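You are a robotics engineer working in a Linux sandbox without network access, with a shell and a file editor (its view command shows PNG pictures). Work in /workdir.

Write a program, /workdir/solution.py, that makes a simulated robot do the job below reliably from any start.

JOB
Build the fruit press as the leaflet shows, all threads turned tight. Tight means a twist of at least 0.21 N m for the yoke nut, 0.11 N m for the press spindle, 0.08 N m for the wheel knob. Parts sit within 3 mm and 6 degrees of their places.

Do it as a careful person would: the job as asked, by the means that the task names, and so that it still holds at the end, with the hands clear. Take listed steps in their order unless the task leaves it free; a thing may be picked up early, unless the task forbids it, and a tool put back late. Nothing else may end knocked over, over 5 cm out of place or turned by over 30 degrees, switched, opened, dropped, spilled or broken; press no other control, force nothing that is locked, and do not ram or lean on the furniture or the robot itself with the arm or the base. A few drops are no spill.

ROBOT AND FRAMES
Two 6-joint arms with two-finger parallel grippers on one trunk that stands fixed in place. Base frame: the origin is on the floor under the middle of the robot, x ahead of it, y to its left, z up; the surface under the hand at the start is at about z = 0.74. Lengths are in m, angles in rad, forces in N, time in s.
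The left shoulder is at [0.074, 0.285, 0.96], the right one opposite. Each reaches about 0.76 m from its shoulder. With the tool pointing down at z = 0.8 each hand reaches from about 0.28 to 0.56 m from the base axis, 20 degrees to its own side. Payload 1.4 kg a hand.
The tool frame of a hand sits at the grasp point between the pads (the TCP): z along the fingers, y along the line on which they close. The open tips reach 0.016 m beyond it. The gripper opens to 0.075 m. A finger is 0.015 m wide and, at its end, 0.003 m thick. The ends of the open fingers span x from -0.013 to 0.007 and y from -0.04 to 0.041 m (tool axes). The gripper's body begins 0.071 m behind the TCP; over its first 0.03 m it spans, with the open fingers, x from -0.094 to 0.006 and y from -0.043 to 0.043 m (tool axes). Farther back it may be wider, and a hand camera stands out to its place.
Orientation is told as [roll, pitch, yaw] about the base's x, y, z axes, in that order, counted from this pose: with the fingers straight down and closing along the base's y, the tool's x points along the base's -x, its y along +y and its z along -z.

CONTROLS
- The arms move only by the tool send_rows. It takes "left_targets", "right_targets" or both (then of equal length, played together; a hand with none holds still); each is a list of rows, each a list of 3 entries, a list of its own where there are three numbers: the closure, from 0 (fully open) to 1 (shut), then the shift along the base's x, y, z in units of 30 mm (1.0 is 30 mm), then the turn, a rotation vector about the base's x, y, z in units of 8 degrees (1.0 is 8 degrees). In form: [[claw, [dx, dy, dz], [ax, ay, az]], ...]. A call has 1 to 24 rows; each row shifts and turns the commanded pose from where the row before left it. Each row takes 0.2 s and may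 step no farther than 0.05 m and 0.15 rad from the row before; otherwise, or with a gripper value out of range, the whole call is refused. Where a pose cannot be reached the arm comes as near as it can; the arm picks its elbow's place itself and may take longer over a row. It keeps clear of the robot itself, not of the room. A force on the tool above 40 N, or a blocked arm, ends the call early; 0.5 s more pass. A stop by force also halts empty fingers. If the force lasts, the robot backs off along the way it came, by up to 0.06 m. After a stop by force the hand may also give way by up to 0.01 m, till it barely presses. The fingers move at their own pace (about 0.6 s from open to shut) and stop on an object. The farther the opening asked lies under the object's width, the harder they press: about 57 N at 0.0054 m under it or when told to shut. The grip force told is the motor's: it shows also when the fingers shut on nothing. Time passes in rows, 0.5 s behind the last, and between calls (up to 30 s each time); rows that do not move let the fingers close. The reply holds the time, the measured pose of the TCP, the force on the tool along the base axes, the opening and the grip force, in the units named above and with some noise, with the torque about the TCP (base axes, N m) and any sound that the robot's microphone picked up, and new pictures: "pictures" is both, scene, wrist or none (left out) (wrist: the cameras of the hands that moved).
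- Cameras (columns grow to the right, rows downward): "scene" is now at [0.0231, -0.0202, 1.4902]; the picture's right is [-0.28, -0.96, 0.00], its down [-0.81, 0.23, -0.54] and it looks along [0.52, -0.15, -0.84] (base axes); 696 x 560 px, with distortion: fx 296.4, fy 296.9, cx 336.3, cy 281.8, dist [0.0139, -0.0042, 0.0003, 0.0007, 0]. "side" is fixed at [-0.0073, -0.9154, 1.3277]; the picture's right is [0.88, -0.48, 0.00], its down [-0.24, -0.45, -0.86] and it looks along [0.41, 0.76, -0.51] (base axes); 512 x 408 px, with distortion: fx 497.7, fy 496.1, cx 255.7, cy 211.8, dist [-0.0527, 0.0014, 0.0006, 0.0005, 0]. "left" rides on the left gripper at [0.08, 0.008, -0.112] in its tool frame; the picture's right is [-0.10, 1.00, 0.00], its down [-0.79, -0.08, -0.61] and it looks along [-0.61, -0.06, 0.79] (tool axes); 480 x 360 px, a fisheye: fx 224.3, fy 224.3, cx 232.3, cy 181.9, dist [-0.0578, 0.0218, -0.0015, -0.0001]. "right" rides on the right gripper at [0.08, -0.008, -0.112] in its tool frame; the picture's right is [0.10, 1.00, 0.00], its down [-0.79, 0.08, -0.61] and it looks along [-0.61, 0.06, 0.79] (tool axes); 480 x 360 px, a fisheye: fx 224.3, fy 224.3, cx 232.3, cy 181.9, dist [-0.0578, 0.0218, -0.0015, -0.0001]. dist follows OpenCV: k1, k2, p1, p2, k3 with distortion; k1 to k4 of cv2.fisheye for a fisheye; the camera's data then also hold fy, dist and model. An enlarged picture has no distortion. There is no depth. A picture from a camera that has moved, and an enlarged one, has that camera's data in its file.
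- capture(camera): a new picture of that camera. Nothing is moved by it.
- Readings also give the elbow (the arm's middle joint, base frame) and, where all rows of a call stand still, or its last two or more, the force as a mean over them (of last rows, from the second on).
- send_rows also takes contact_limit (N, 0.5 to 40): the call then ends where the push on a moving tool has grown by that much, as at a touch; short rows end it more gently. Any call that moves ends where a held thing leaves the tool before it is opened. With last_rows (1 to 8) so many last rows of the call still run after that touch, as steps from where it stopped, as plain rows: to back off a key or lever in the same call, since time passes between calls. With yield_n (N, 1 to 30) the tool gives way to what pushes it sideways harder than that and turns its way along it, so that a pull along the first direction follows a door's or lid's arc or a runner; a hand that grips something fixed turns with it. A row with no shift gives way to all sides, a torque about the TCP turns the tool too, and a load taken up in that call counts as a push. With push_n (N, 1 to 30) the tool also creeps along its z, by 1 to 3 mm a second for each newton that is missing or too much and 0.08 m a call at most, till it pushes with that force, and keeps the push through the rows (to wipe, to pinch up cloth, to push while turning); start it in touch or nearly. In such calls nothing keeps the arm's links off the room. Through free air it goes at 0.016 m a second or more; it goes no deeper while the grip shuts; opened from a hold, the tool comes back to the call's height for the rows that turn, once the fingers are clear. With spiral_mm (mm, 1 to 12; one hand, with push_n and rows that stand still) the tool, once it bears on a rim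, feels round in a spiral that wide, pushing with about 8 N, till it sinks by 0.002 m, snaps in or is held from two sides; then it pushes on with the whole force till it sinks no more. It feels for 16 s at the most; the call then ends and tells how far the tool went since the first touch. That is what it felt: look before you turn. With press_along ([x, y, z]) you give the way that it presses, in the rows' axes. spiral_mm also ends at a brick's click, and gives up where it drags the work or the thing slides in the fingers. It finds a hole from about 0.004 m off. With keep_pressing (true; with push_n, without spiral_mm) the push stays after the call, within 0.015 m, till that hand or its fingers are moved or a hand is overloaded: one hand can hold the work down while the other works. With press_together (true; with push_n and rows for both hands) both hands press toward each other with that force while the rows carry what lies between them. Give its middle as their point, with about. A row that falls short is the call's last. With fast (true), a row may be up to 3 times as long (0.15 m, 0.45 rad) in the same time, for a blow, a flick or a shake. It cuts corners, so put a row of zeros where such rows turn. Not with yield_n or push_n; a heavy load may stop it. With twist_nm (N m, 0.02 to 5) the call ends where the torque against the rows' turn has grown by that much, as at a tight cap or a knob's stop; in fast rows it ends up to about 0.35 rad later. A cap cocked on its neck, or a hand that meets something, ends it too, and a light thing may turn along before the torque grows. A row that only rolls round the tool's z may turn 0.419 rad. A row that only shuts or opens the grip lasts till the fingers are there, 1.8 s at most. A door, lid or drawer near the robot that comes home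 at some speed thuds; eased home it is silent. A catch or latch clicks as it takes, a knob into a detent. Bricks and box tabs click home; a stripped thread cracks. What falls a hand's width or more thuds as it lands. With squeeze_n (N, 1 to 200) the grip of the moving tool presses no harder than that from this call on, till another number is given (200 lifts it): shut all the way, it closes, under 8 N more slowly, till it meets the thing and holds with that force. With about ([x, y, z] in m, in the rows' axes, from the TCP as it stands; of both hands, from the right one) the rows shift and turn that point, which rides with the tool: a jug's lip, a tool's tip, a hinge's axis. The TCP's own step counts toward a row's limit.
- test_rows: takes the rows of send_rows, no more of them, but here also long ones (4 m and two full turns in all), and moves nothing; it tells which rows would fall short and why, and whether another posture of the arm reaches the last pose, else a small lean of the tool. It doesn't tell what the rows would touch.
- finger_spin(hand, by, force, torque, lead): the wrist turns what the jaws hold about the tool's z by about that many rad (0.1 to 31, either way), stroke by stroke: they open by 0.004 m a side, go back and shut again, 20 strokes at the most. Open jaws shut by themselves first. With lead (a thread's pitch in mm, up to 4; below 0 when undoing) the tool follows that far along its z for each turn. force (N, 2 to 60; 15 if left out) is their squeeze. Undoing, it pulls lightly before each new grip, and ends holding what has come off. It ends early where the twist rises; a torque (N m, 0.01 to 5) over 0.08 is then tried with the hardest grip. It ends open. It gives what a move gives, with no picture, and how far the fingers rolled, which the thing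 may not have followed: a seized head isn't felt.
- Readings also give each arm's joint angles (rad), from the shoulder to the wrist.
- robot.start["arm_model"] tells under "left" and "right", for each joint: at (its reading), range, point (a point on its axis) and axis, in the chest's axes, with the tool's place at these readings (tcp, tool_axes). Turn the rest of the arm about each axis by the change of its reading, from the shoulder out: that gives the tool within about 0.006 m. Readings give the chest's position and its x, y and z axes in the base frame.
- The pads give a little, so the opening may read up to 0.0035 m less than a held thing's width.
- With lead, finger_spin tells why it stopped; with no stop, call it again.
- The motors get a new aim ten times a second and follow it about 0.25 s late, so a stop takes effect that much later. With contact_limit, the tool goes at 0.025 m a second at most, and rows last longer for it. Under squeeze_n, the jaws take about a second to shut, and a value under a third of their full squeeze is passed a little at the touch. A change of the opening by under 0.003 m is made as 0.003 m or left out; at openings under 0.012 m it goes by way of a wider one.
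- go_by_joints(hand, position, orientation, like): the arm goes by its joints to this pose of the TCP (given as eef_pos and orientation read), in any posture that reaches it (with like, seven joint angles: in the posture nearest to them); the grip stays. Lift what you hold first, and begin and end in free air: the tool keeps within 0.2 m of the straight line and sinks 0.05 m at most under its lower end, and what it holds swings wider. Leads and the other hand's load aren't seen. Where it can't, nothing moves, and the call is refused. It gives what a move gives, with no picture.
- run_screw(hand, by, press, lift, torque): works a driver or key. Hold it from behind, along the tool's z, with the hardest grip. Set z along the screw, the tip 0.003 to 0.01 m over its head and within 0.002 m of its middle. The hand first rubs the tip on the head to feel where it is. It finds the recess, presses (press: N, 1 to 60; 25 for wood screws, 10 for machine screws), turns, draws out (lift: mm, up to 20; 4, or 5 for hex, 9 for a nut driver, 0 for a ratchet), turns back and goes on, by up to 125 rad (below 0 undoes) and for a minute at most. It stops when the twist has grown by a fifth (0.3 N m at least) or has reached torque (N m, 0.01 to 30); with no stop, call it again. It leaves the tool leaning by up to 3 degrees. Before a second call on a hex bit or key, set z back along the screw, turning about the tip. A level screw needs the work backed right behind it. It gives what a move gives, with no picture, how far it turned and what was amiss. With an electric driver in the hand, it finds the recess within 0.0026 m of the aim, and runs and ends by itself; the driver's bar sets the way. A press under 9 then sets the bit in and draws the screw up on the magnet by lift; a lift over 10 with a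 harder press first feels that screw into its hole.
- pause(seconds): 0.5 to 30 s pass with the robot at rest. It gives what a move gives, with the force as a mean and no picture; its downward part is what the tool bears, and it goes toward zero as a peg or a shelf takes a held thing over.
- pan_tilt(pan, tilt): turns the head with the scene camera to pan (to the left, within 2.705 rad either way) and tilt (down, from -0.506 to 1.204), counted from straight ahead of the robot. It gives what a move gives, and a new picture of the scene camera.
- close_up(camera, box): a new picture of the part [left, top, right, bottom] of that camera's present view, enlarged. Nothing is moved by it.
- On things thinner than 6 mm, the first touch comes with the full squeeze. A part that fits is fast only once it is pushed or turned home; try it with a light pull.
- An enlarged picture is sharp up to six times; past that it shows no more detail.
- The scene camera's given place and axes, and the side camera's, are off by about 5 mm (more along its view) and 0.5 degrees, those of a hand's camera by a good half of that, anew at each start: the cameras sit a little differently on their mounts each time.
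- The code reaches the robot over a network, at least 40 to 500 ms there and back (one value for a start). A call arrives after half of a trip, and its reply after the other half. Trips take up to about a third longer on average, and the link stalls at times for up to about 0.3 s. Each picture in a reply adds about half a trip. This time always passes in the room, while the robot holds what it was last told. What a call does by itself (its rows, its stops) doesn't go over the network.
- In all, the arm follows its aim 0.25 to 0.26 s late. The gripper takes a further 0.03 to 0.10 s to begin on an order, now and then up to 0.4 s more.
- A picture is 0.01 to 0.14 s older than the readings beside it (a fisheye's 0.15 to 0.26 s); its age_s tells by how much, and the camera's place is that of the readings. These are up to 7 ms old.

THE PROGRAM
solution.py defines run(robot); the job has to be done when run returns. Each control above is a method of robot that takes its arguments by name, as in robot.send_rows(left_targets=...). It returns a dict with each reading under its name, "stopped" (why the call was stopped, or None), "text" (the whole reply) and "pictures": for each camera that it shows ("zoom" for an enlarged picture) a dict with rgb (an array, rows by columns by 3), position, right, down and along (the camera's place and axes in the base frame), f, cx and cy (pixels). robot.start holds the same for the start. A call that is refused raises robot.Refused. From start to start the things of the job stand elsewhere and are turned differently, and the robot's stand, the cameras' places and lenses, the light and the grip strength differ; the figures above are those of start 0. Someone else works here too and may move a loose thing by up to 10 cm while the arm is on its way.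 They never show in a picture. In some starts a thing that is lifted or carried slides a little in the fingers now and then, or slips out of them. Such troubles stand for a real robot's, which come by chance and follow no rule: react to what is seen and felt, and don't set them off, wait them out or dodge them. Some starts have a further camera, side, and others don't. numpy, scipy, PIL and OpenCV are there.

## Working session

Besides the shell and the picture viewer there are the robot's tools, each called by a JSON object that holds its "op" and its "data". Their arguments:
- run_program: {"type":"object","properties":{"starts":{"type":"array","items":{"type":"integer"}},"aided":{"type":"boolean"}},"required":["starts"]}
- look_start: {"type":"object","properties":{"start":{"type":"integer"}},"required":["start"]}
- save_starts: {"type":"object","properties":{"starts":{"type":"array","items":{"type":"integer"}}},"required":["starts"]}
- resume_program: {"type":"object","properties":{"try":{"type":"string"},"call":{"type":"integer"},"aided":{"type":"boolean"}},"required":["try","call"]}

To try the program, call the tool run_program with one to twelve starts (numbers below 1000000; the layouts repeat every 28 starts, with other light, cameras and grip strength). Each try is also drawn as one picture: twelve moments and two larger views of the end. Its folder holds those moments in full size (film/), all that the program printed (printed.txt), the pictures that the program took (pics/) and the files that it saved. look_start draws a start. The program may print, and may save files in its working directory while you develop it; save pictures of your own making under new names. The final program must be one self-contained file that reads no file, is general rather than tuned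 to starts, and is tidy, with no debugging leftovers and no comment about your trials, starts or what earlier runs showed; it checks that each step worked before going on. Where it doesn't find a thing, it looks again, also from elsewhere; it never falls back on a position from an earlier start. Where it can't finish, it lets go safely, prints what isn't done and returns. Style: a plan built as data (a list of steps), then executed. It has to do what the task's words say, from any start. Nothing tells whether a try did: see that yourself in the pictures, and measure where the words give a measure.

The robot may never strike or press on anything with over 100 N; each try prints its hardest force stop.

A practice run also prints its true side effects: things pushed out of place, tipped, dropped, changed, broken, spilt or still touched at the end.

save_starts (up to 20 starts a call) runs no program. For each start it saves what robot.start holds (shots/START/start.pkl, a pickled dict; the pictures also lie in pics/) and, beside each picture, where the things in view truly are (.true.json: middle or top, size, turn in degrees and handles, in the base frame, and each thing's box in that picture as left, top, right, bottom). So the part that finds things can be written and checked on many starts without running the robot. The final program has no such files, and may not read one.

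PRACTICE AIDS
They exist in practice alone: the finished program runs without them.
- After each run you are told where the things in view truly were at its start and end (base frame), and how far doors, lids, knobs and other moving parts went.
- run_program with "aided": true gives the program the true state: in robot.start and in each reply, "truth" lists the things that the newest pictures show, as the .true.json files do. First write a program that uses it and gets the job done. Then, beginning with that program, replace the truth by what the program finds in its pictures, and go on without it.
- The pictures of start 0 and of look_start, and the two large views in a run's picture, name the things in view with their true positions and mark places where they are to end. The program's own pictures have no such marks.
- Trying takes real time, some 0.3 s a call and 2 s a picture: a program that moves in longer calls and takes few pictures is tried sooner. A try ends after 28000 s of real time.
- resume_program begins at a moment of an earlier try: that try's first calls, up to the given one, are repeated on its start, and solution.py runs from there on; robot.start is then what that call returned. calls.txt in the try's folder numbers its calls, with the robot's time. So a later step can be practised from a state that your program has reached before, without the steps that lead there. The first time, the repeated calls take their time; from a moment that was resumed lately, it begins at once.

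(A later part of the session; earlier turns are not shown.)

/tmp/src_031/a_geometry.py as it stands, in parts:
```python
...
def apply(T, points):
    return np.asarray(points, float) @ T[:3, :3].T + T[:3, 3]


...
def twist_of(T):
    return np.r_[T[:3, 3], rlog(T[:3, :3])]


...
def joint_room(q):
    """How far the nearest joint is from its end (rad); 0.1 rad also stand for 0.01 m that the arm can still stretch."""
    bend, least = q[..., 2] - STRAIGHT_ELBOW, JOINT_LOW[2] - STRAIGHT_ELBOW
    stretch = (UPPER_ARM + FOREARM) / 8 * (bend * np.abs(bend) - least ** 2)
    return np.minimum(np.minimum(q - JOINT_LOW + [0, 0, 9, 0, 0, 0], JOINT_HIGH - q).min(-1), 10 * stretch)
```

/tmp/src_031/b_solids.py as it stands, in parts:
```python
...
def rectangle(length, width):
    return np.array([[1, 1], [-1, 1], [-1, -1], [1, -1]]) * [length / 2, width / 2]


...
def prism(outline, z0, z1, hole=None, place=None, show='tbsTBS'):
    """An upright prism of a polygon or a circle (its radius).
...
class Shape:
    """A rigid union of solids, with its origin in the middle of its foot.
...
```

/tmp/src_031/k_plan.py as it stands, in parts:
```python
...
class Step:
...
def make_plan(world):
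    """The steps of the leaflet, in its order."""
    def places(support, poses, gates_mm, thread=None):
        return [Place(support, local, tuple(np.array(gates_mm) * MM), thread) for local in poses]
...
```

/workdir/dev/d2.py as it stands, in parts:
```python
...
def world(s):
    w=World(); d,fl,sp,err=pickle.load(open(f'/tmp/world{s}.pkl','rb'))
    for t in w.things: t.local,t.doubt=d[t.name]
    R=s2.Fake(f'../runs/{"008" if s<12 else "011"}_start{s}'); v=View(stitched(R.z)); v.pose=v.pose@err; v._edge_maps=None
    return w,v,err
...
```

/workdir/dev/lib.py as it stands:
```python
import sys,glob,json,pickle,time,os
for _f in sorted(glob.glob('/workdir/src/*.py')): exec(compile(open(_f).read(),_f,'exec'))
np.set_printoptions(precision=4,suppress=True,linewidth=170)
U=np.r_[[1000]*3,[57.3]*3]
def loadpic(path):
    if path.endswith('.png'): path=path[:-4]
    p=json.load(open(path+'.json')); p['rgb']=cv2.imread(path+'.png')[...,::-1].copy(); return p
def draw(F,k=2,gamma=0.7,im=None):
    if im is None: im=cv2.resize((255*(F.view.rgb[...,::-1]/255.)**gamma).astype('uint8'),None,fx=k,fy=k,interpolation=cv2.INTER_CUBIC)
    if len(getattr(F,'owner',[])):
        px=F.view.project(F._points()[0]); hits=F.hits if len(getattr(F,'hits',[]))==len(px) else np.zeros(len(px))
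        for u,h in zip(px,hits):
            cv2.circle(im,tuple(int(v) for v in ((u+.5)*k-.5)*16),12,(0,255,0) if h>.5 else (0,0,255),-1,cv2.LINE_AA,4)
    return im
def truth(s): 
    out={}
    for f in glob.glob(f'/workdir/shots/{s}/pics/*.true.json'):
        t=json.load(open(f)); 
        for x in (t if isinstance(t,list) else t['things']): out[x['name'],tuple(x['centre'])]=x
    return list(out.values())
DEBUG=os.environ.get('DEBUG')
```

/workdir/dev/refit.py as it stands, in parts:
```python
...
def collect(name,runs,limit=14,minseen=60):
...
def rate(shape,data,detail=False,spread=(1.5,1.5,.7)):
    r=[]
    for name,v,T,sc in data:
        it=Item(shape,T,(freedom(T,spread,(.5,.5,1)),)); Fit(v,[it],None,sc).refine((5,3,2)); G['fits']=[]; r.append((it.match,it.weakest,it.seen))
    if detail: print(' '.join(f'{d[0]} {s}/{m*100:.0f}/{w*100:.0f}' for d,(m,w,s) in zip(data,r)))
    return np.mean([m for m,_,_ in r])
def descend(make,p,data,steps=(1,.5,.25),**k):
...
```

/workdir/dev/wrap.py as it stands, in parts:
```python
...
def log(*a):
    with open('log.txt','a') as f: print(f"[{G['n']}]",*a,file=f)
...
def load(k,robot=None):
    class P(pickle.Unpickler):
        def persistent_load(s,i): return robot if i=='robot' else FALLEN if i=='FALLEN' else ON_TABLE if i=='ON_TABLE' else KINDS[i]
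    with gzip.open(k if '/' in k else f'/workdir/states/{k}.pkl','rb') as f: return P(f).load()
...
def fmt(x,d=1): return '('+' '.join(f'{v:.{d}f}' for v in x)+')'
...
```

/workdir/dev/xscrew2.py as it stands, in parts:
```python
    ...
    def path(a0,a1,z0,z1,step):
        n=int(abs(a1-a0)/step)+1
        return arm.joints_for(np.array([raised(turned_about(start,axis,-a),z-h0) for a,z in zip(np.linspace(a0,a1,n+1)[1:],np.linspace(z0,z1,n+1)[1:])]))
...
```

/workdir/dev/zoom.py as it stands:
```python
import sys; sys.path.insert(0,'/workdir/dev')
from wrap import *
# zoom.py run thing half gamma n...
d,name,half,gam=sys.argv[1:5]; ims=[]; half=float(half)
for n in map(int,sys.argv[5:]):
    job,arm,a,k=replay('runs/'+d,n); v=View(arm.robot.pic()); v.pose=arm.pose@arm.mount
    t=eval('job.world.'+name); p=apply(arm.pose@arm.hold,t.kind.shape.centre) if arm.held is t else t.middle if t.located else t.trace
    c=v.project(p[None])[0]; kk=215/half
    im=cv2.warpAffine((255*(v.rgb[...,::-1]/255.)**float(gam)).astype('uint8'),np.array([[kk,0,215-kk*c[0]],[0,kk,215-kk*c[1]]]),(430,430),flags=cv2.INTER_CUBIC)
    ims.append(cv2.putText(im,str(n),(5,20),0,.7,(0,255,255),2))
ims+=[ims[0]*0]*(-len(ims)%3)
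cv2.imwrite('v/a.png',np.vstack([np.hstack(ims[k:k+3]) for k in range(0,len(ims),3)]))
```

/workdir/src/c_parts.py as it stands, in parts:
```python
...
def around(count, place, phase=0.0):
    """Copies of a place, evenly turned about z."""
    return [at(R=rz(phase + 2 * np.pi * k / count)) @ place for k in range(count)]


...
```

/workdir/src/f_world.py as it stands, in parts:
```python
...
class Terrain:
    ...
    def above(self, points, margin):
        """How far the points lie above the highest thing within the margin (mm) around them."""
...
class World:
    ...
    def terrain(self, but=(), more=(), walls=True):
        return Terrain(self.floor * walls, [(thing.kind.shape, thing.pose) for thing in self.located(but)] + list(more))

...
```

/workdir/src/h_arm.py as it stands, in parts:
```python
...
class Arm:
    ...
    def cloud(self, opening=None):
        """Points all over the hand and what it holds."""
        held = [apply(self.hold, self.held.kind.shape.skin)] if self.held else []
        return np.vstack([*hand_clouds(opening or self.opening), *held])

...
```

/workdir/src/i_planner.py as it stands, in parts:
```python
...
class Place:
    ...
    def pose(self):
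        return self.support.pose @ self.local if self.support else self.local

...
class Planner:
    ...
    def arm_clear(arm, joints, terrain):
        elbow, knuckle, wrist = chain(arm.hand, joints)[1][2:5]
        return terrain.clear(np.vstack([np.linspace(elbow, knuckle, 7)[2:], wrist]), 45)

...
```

```bash
cd /workdir; export OMP_NUM_THREADS=1 OPENBLAS_NUM_THREADS=1; ls runs/032_start3/ov | tr '\n' ' '; python3 dev/zoom.py 032_start3 'nuts[0]' 70 .7 124 137 141 154 159 164; awk -F'[][]' '($2>=38 && $2<=46)||($2>=83 && $2<=91)' runs/032_start3/log.txt | cut -c1-200 | grep -v STATE | head -40
```

```text
0015.jpg 0017.jpg 0019.jpg 0021.jpg 0022.jpg 0032.jpg 0036.jpg 0038.jpg 0040.jpg 0042.jpg 0043.jpg 0050.jpg 0051.jpg 0060.jpg 0066.jpg 0068.jpg 0069.jpg 0071.jpg 0076.jpg 0082.jpg 0086.jpg 0087.jpg 0094.jpg 0095.jpg 0097.jpg 0102.jpg 0108.jpg 0112.jpg 0113.jpg 0118.jpg 0125.jpg 0136.jpg 0137.jpg 0140.jpg 0141.jpg 0148.jpg 0154.jpg 0158.jpg 0159.jpg 0163.jpg 0164.jpg 0168.jpg 0169.jpg 0173.jpg 0174.jpg 0178.jpg 0179.jpg [38]  LOOK r corr (0.7 0.6 -2.9) (0.3 0.3 -0.0) rack:332/84/81 base:226/49/46 yoke:204/80/79 block:132/93/91 0.2s
[39]  r rows20 z235 lag (-1.4 -0.8 2.0) (-0.4 -0.1 0.2) F (0 -0 1) M (-0.03 0.04 0.05) w70.0
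[40]  LOOK r corr (1.6 -1.1 1.2) (-0.2 -0.4 -0.0) base:422/65/61 sieve:272/57/55 rack:247/86/63 yoke:146/75/69 0.2s
[41]  r rows21 z43 lag (-1.1 -0.6 -2.5) (-0.2 0.6 -0.4) F (-3 -1 0) M (-0.03 -0.02 0.00) w46.0
[42]  LOOK r corr (-0.5 -0.1 -0.7) (-0.3 -0.7 -0.1) base:460/78/51 rack:265/86/62 yoke:242/86/78 10:89/68/68 0.3s
[43]  LOOK r corr (-0.7 -0.4 -1.3) (0.1 0.2 -0.1) knob:167/65/54(-0.5 -0.1 0.0) block:162/77/71 base:104/60/17 yoke:85/90/86 0.1s
[44]  r rows5 z22 lag (0.3 3.2 1.6) (0.3 -0.1 0.2) F (-1 0 0) M (-0.01 0.00 0.00) w46.0
[45]  r rows3 z17 lag (-1.8 -2.1 -3.4) (-0.0 0.1 -0.1) F (-2 1 1) M (0.04 -0.02 0.00) w46.0
[46]  r rows3 z24 lag (2.1 0.7 3.5) (-0.2 -0.1 0.2) F (-6 -1 1) M (0.04 -0.06 0.02) w46.0
[46] Traceback (most recent call last):
[46] NOTE mishap the fingers do not get around the knob
[46] CARRY thrust cap right tilt 40/50 gaps 10/10 cost 25.6 to table (404 -125 757)
[83]  r rows4 z128 lag (1.1 -0.6 2.3) (0.1 -0.1 0.3) F (0 -0 -1) M (0.04 0.00 0.04) w54.8
[84]  r rows16 z573 lag (-2.1 1.3 5.0) (0.2 -1.3 0.1) F (-1 2 -1) M (-0.05 -0.01 -0.02) w54.8
[85]  l rows23 z60 lag (-3.3 1.2 -1.7) (0.7 0.4 -0.1) F (-0 0 1) M (0.03 -0.02 -0.01) w53.9
[86]  LOOK l corr (0.1 0.9 -4.5) (0.1 -0.2 -0.1) base:393/68/62 nut:135/63/48 yoke:124/66/52 cap:118/58/56 0.2s
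[87]  LOOK l corr (-0.3 -0.1 -0.5) (0.2 -0.1 -0.1) cap:235/63/59(0.1 0.3 -0.0) yoke:247/74/59 rack:189/76/49 9:92/50/34 0.2s
[88]  l rows13 z56 lag (0.6 0.9 -0.9) (-0.2 -0.1 -0.1) F (0 -0 0) M (0.05 0.03 0.01) w53.9
[89]  l rows8 z20 lag (-2.2 1.1 -3.4) (0.4 0.3 -0.1) F (-0 0 0) M (0.01 -0.02 -0.04) w53.9
[90]  l rows3 z26 lag (6.2 -3.4 3.1) (-0.8 -0.7 0.4) F (-2 0 -2) M (0.02 -0.02 0.03) w53.9
[91]  l rows3 z23 lag (-3.0 1.7 0.0) (0.5 -0.1 -0.4) F (1 -2 -0) M (0.01 0.00 -0.02) w53.9
[91] Traceback (most recent call last):
[91] NOTE mishap the fingers do not get around the thrust cap
[91] CARRY first nut left tilt 40/50 gaps 6/10 cost 21.6 to table (395 -43 754)Traceback (most recent call last):
  File "/workdir/dev/zoom.py", line 6, in <module>
    job,arm,a,k=replay('runs/'+d,n); v=View(arm.robot.pic()); v.pose=arm.pose@arm.mount
                ~~~~~~^^^^^^^^^^^^^
  File "/workdir/dev/wrap.py", line 104, in replay
    job,_,(arm,a,k)=load(f'{d}/looks/{n:04d}.pkl',Replay(d,n)); G['job']=job; G['n']=n; return job,arm,a,k
                    ~~~~^^^^^^^^^^^^^^^^^^^^^^^^^^^^^^^^^^^^^^
  File "/workdir/dev/wrap.py", line 36, in load
    with gzip.open(k if '/' in k else f'/workdir/states/{k}.pkl','rb') as f: return P(f).load()
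         ~~~~~~~~~^^^^^^^^^^^^^^^^^^^^^^^^^^^^^^^^^^^^^^^^^^^^^^^^^^^^
    binary_file = GzipFile(filename, gz_mode, compresslevel)
    fileobj = self.myfileobj = builtins.open(filename, mode or 'rb')
                               ~~~~~~~~~~~~~^^^^^^^^^^^^^^^^^^^^^^^^
FileNotFoundError: [Errno 2] No such file or directory: 'runs/032_start3/looks/0124.pkl'
```

View /workdir/v/a.png

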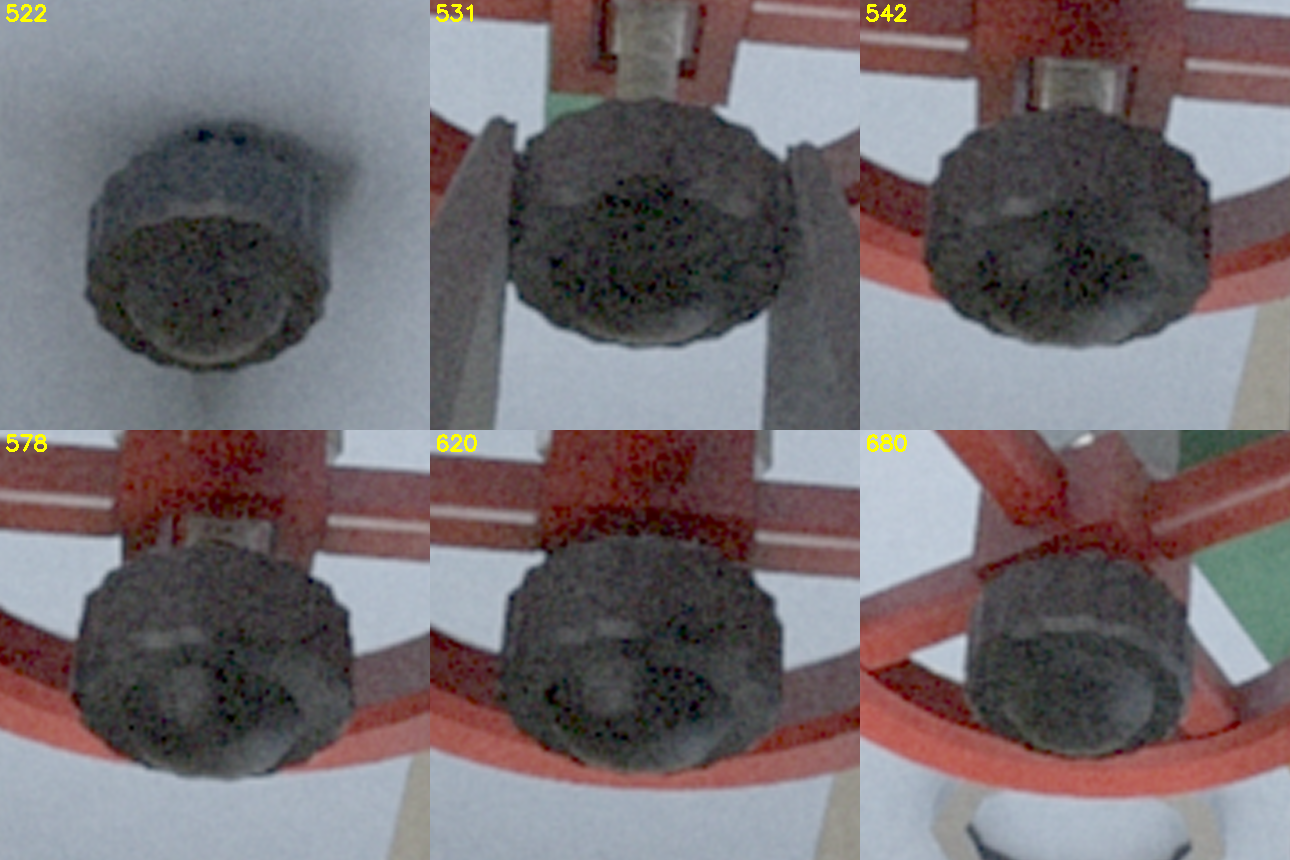

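```bash
cd /workdir; export OMP_NUM_THREADS=1 OPENBLAS_NUM_THREADS=1; python3 dev/zoom.py 032_start3 'nuts[0]' 70 .7 125 137 141 154 159 164 && echo ok
```

```text
ok
```

View /workdir/v/a.png

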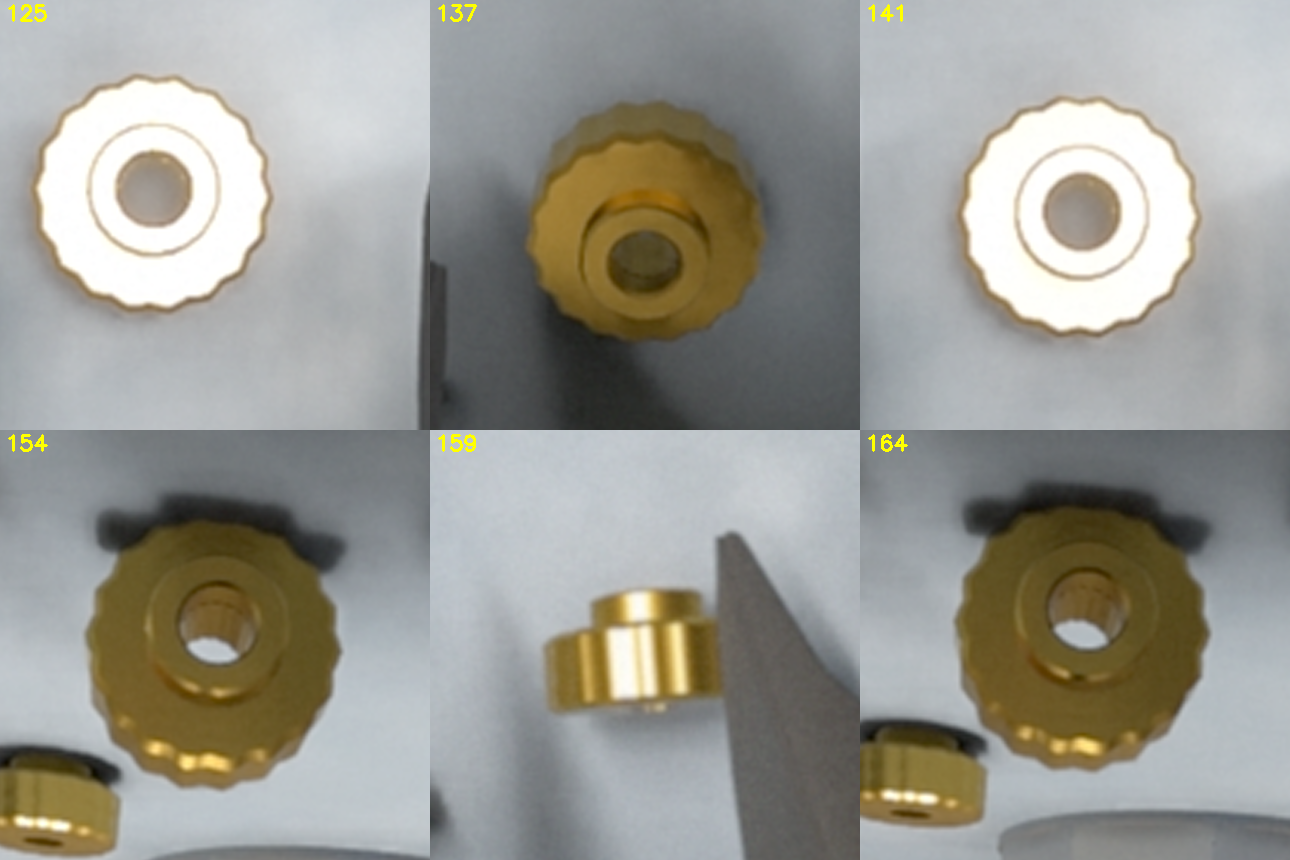

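```bash
cd /workdir; python3 dev/sm.py runs/032_start2 | cut -c1-170; cat dev/drop.py; ls runs/032_start2/finds runs/032_start2/film
```

```text
== runs/032_start2
  13 PULL (-29.9 -2.0 0.0)
39 sieve right 0/0 10/10 1.2 @38 put@47 calls 8+12 looks 6 (0.9 -1.0 -0.2 0.1 -0.2 0.1)
59 stave 10 right 0/0 10/10 1.4 @58 put@65
  67 TEXT None heard: thud
  68 NOTE dropped stave 10 from (374 -334 216)
  68 NOTE mishap dropped
  69 TEXT None right hand out of reach, approached as far as the arm can: row 4 (row 4: joint 6 at its end (1 is at the shoulder); shor
  69 NOTE mishap the right arm falls short
  69 MISSING None ['stave 10']
  80 FOUND stave 10 (328 -276 744) tilt 90 None
  80 NOTE still missing []
80 stave 5 right 0/0 10/10 1.4 @78 put@86 calls 6+11 looks 5 (0.2 -0.0 0.0 0.3 -0.1 -0.5)
97 stave 9 right 0/0 10/10 1.5 @96 put@104
  107 NOTE dropped stave 9 from (270 -366 94)
  107 NOTE mishap dropped
  108 TEXT None right hand out of reach, approached as far as the arm can: row 18 (row 18: joint 6 at its end (1 is at the shoulder); sh
  108 NOTE mishap the right arm falls short
  108 MISSING None ['stave 9']
  119 FOUND stave 6 (233 -414 766) tilt 90 None
  119 FOUND stave 7 (218 -482 774) tilt 66 None
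  122 FOUND stave 8 (206 -538 765) tilt 95 None
  122 FOUND stave 9 (179 -598 755) tilt 84 None
  122 NOTE still missing []
122 stave 4 right 10/10 10/10 1.9 @120 put@130 calls 8+11 looks 6 (0.3 0.0 -0.1 -0.1 0.3 1.4)
141 stave 3 right 1/0 10/10 19.8 >table @140 put@149 calls 8+9 looks 5 (-2.4 -0.4 0.0 0.0 0.0 1.3)
158 stave 3 right 0/0 10/10 1.4 @157 put@164
  167 NOTE dropped stave 3 from (331 -23 193)
  167 NOTE mishap dropped
  170 TEXT None right hand out of reach, approached as far as the arm can: row 5 (row 5: joint 4 at its end (1 is at the shoulder); shor
  170 NOTE mishap the right arm falls short
  170 MISSING None ['stave 3']
  170 NOTE mishap the right arm finds no clear way
  170 MISSING None ['stave 3']
  170 NOTE mishap the right arm finds no clear way
  170 MISSING None ['stave 3']
  170 NOTE mishap the right arm finds no clear way
  170 MISSING None ['stave 3']
  170 NOTE mishap the right arm finds no clear way
  170 MISSING None ['stave 3']
  !lib.Failed: the right arm finds no clear way
# dev only: lets a carried thing go after some rows, to practise finding it
from wrap import *
send0=Arm._send
def send(a,rows,**k):
    n=G.get('drop')
    if n is None or not a.held: return send0(a,rows,**k)
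    if n>=len(rows): G['drop']=n-len(rows); return send0(a,rows,**k)
    G['drop']=None; c=1-(a.held_width+5*MM)/WIDEST
    try: send0(a,rows[:n]+[[c]+r[1:] for r in rows[n:n+2]]+[[1,[0,0,0],[0,0,0]]]*3,**k)
    except Blocked: pass
    a.resume(1.0); a.take(a.robot.pause(seconds=1)); log('NOTE dropped',a.held.name,'from',fmt((apply(a.pose@a.hold,a.held.kind.shape.centre)-UP*TABLE_Z)*1e3,0))
    raise Blocked('dropped')
Arm._send=send
def bfind(w,views):
    if w.spare is None: return
    os.makedirs('finds',exist_ok=True)
    vs=[(dict(rgb=cv2.imencode('.png',view.rgb)[1],f=view.focal[0],fy=view.focal[1],cx=view.centre[0],cy=view.centre[1],model=view.model,dist=view.dist,position=view.pose[:3,3],right=view.pose[:3,0],down=view.pose[:3,1],along=view.pose[:3,2]),[(i.shape is PALM,i.pose) for i in view.screens]) for view in views]
    save('',vs,f"finds/{G['n']:04d}.pkl")
hook(World,'find_missing',bfind)
def show_truth(robot,p):
    t=robot._r.capture(camera='scene').get('truth') or []; G['n']+=1
    t=sorted([x for x in t if 'centre' in x],key=lambda x:norm(np.array(x['centre'][:2])-p[:2]))[:6]
    for x in t: log('TRUTH',{k:v for k,v in x.items() if k!='box'})
runs/032_start2/film:
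00_0s.png
01_21s.png
02_43s.png
03_59s.png
04_77s.png
05_95s.png
06_109s.png
07_133s.png
08_164s.png
09_206s.png
10_255s.png
11_298s.png

runs/032_start2/finds:
0077.pkl
0080.pkl
0116.pkl
0119.pkl
0122.pkl
```

View /workdir/runs/032_start2/film.png

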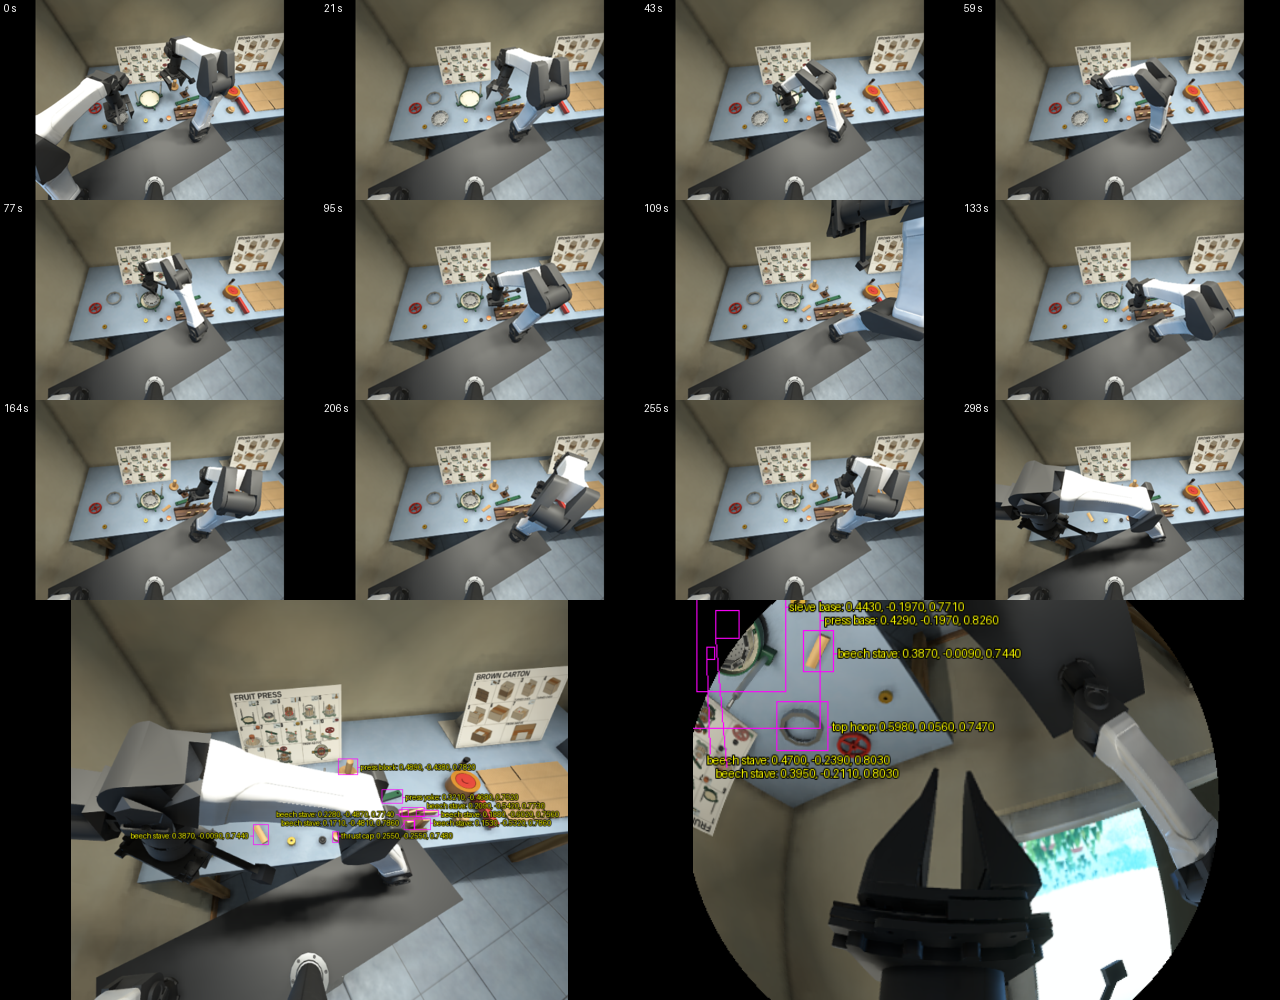

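```bash
cd /workdir; export OMP_NUM_THREADS=1 OPENBLAS_NUM_THREADS=1; grep "STATE" runs/032_start2/log.txt | tail -2; grep STATE runs/032_start0/log.txt | tail -2; cat > dev/t1.py <<'E'
import sys; sys.path.insert(0,'/workdir/dev')
from wrap import *
k=[l.split()[3] for l in open('runs/032_start2/log.txt') if '] STATE' in l][-1]
job,_,_=load(k); a=job.arms[1]; print(a.joints,a.target,joint_room(a.joints),a.pose[:3,3])
ter=job.world.terrain(); print(ter.above(apply(a.pose,a.cloud()),15).min(), job.planner.arm_clear(a,a.joints,ter))
p=apply(a.pose,a.cloud()); print(p[ter.above(p,3).argmin()], ter.above(p,3).min())
k=[l.split()[3] for l in open('runs/032_start0/log.txt') if '] STATE' in l][-1]
job,_,_=load(k); plan=make_plan(job.world); s=job.world.spindle
print(s.tight,s.support.name,fmt(twist_of(inv(plan[8].places[0].local)@s.local)*U))
for l in open('runs/032_start0/log.txt'):
    if '] STATE' in l and int(l.split()[5])>410:
        job,_,_=load(l.split()[3]); s=job.world.spindle; print(l.split()[5],s.tight,fmt(twist_of(inv(make_plan(job.world)[8].places[0].local)@s.local)*U),fmt(s.doubt*U))
E
python3 dev/t1.py
```

```text
[170] STATE recover b969733f1049 call 170 t 297.8
[170] STATE recover b969733f1049 call 170 t 297.8
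[514] STATE recover 894684775b3c call 514 t 1119.5
[514] STATE carry 894684775b3c call 514 t 1119.5
[ 1.245   0.495   0.6359  1.5258 -0.0641 -0.5468] [ 1.245   0.495   0.6359  1.5258 -0.0641 -0.5468] 0.01014118808305553 [0.1863 0.0992 1.1107]
-0.2848066724602589 True
[ 0.0988 -0.0087  1.1662] -0.2837574513469683
True press base (0.2 0.0 3.4 0.6 0.1 3.3)
420 True (-0.1 0.9 0.8 0.3 -0.3 3.1) (0.3 0.3 0.7 0.2 0.3 5.0)
428 True (-0.1 0.9 0.8 0.3 -0.3 3.1) (0.3 0.3 0.7 0.2 0.3 5.0)
442 True (0.0 0.4 1.6 0.3 -0.4 3.3) (0.2 0.2 0.2 0.2 0.2 0.9)
457 True (0.3 0.5 2.6 0.5 -0.1 3.4) (0.2 0.2 0.2 0.2 0.2 0.9)
457 True (0.3 0.5 2.6 0.5 -0.1 3.4) (0.2 0.2 0.2 0.2 0.2 0.9)
468 True (0.4 0.5 2.8 0.5 -0.0 3.4) (0.2 0.2 0.2 0.2 0.2 0.9)
468 True (0.4 0.5 2.8 0.5 -0.0 3.4) (0.2 0.2 0.2 0.2 0.2 0.9)
479 True (0.4 0.5 2.9 0.5 0.1 3.3) (0.2 0.2 0.2 0.2 0.2 0.8)
479 True (0.4 0.5 2.9 0.5 0.1 3.3) (0.2 0.2 0.2 0.2 0.2 0.8)
489 True (0.3 0.2 3.3 0.6 0.0 3.3) (0.2 0.2 0.2 0.2 0.2 0.8)
489 True (0.3 0.2 3.3 0.6 0.0 3.3) (0.2 0.2 0.2 0.2 0.2 0.8)
502 True (0.3 0.2 3.3 0.6 0.0 3.3) (0.2 0.2 0.2 0.2 0.2 0.8)
502 True (0.3 0.2 3.3 0.6 0.0 3.3) (0.2 0.2 0.2 0.2 0.2 0.8)
514 True (0.2 0.0 3.4 0.6 0.1 3.3) (0.2 0.2 0.2 0.2 0.2 0.8)
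514 True (0.2 0.0 3.4 0.6 0.1 3.3) (0.2 0.2 0.2 0.2 0.2 0.8)
```

```bash
cd /workdir; export OMP_NUM_THREADS=1 OPENBLAS_NUM_THREADS=1; cat > dev/t2.py <<'E'
from refit import *
def looks(d,word,lo):
    return [n for n in (int(l[1:l.index(']')]) for l in open(f'/workdir/runs/{d}/log.txt') if ' LOOK' in l and word in l) if n>lo]
W=collect('wheel',[('032_start13',looks('032_start13','',496)[:12]+[620,680]),('032_start0',looks('032_start0','',421)[:6])],minseen=300)
def mk(ro,ri,z0,z1,h,h0,h1,hole,s,s0,s1):
    return Shape([prism(ro,z0,z1,ri), prism(rectangle(2*h,2*h), h0, h1, rectangle(2*hole,2*hole))]+[prism(rectangle(28,2*s), s0,s1, place=place, show='tb') for place in around(4, at(24))])
descend(mk,dict(ro=46.3,ri=38.1,z0=1.5,z1=12.6,h=10,h0=0,h1=13,hole=5.1,s=3.6,s0=2.9,s1=9.5),W,steps=(1,.5),spread=(1.5,1.5,.4))
rate(WHEEL.shape,W,True)
E
cd dev; time python3 t2.py 2>&1 | cut -c1-600
```

```text
032/13:499 494/72/70 032/13:500 989/73/68 032/13:506 804/74/66 032/13:509 807/75/65 032/13:511 806/72/66 032/13:518 977/72/66 032/13:528 948/71/68 032/13:531 878/68/66 032/13:542 819/69/68 032/13:547 823/68/66 032/13:620 802/71/65 032/13:680 911/70/68 032/0:424 503/70/68 032/0:425 1000/72/68 032/0:431 812/72/60 032/0:434 812/73/62 032/0:436 812/73/66 032/0:443 986/74/67
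0.725 {'ro': 46.3, 'ri': 38.1, 'z0': 1.5, 'z1': 12.6, 'h': 10, 'h0': -1, 'h1': 13, 'hole': 6.1, 's': 3.6, 's0': 2.9, 's1': 9.5}
0.727 {'ro': 46.3, 'ri': 38.1, 'z0': 1.5, 'z1': 13.1, 'h': 10, 'h0': -1, 'h1': 13, 'hole': 6.1, 's': 3.6, 's0': 2.9, 's1': 9.5}
032/13:499 501/72/70 032/13:500 998/77/72 032/13:506 797/75/67 032/13:509 803/77/68 032/13:511 805/75/67 032/13:518 971/75/69 032/13:528 958/72/68 032/13:531 892/70/68 032/13:542 828/69/67 032/13:547 832/68/66 032/13:620 805/70/64 032/13:680 906/71/69 032/0:424 509/69/66 032/0:425 1011/75/71 032/0:431 805/73/60 032/0:434 810/73/61 032/0:436 810/72/66 032/0:443 984/76/70
032/13:499 469/67/66 032/13:500 929/60/57 032/13:506 740/61/37 032/13:509 742/62/45 032/13:511 743/60/42 032/13:518 928/52/49 032/13:528 908/60/52 032/13:531 832/56/51 032/13:542 781/49/44 032/13:547 784/49/43 032/13:620 759/51/48 032/13:680 868/57/53 032/0:424 475/70/64 032/0:425 947/58/54 032/0:431 746/62/47 032/0:434 752/60/42 032/0:436 751/61/52 032/0:443 923/55/53
real	1m1.084s
user	0m59.882s
sys	0m0.263s
```

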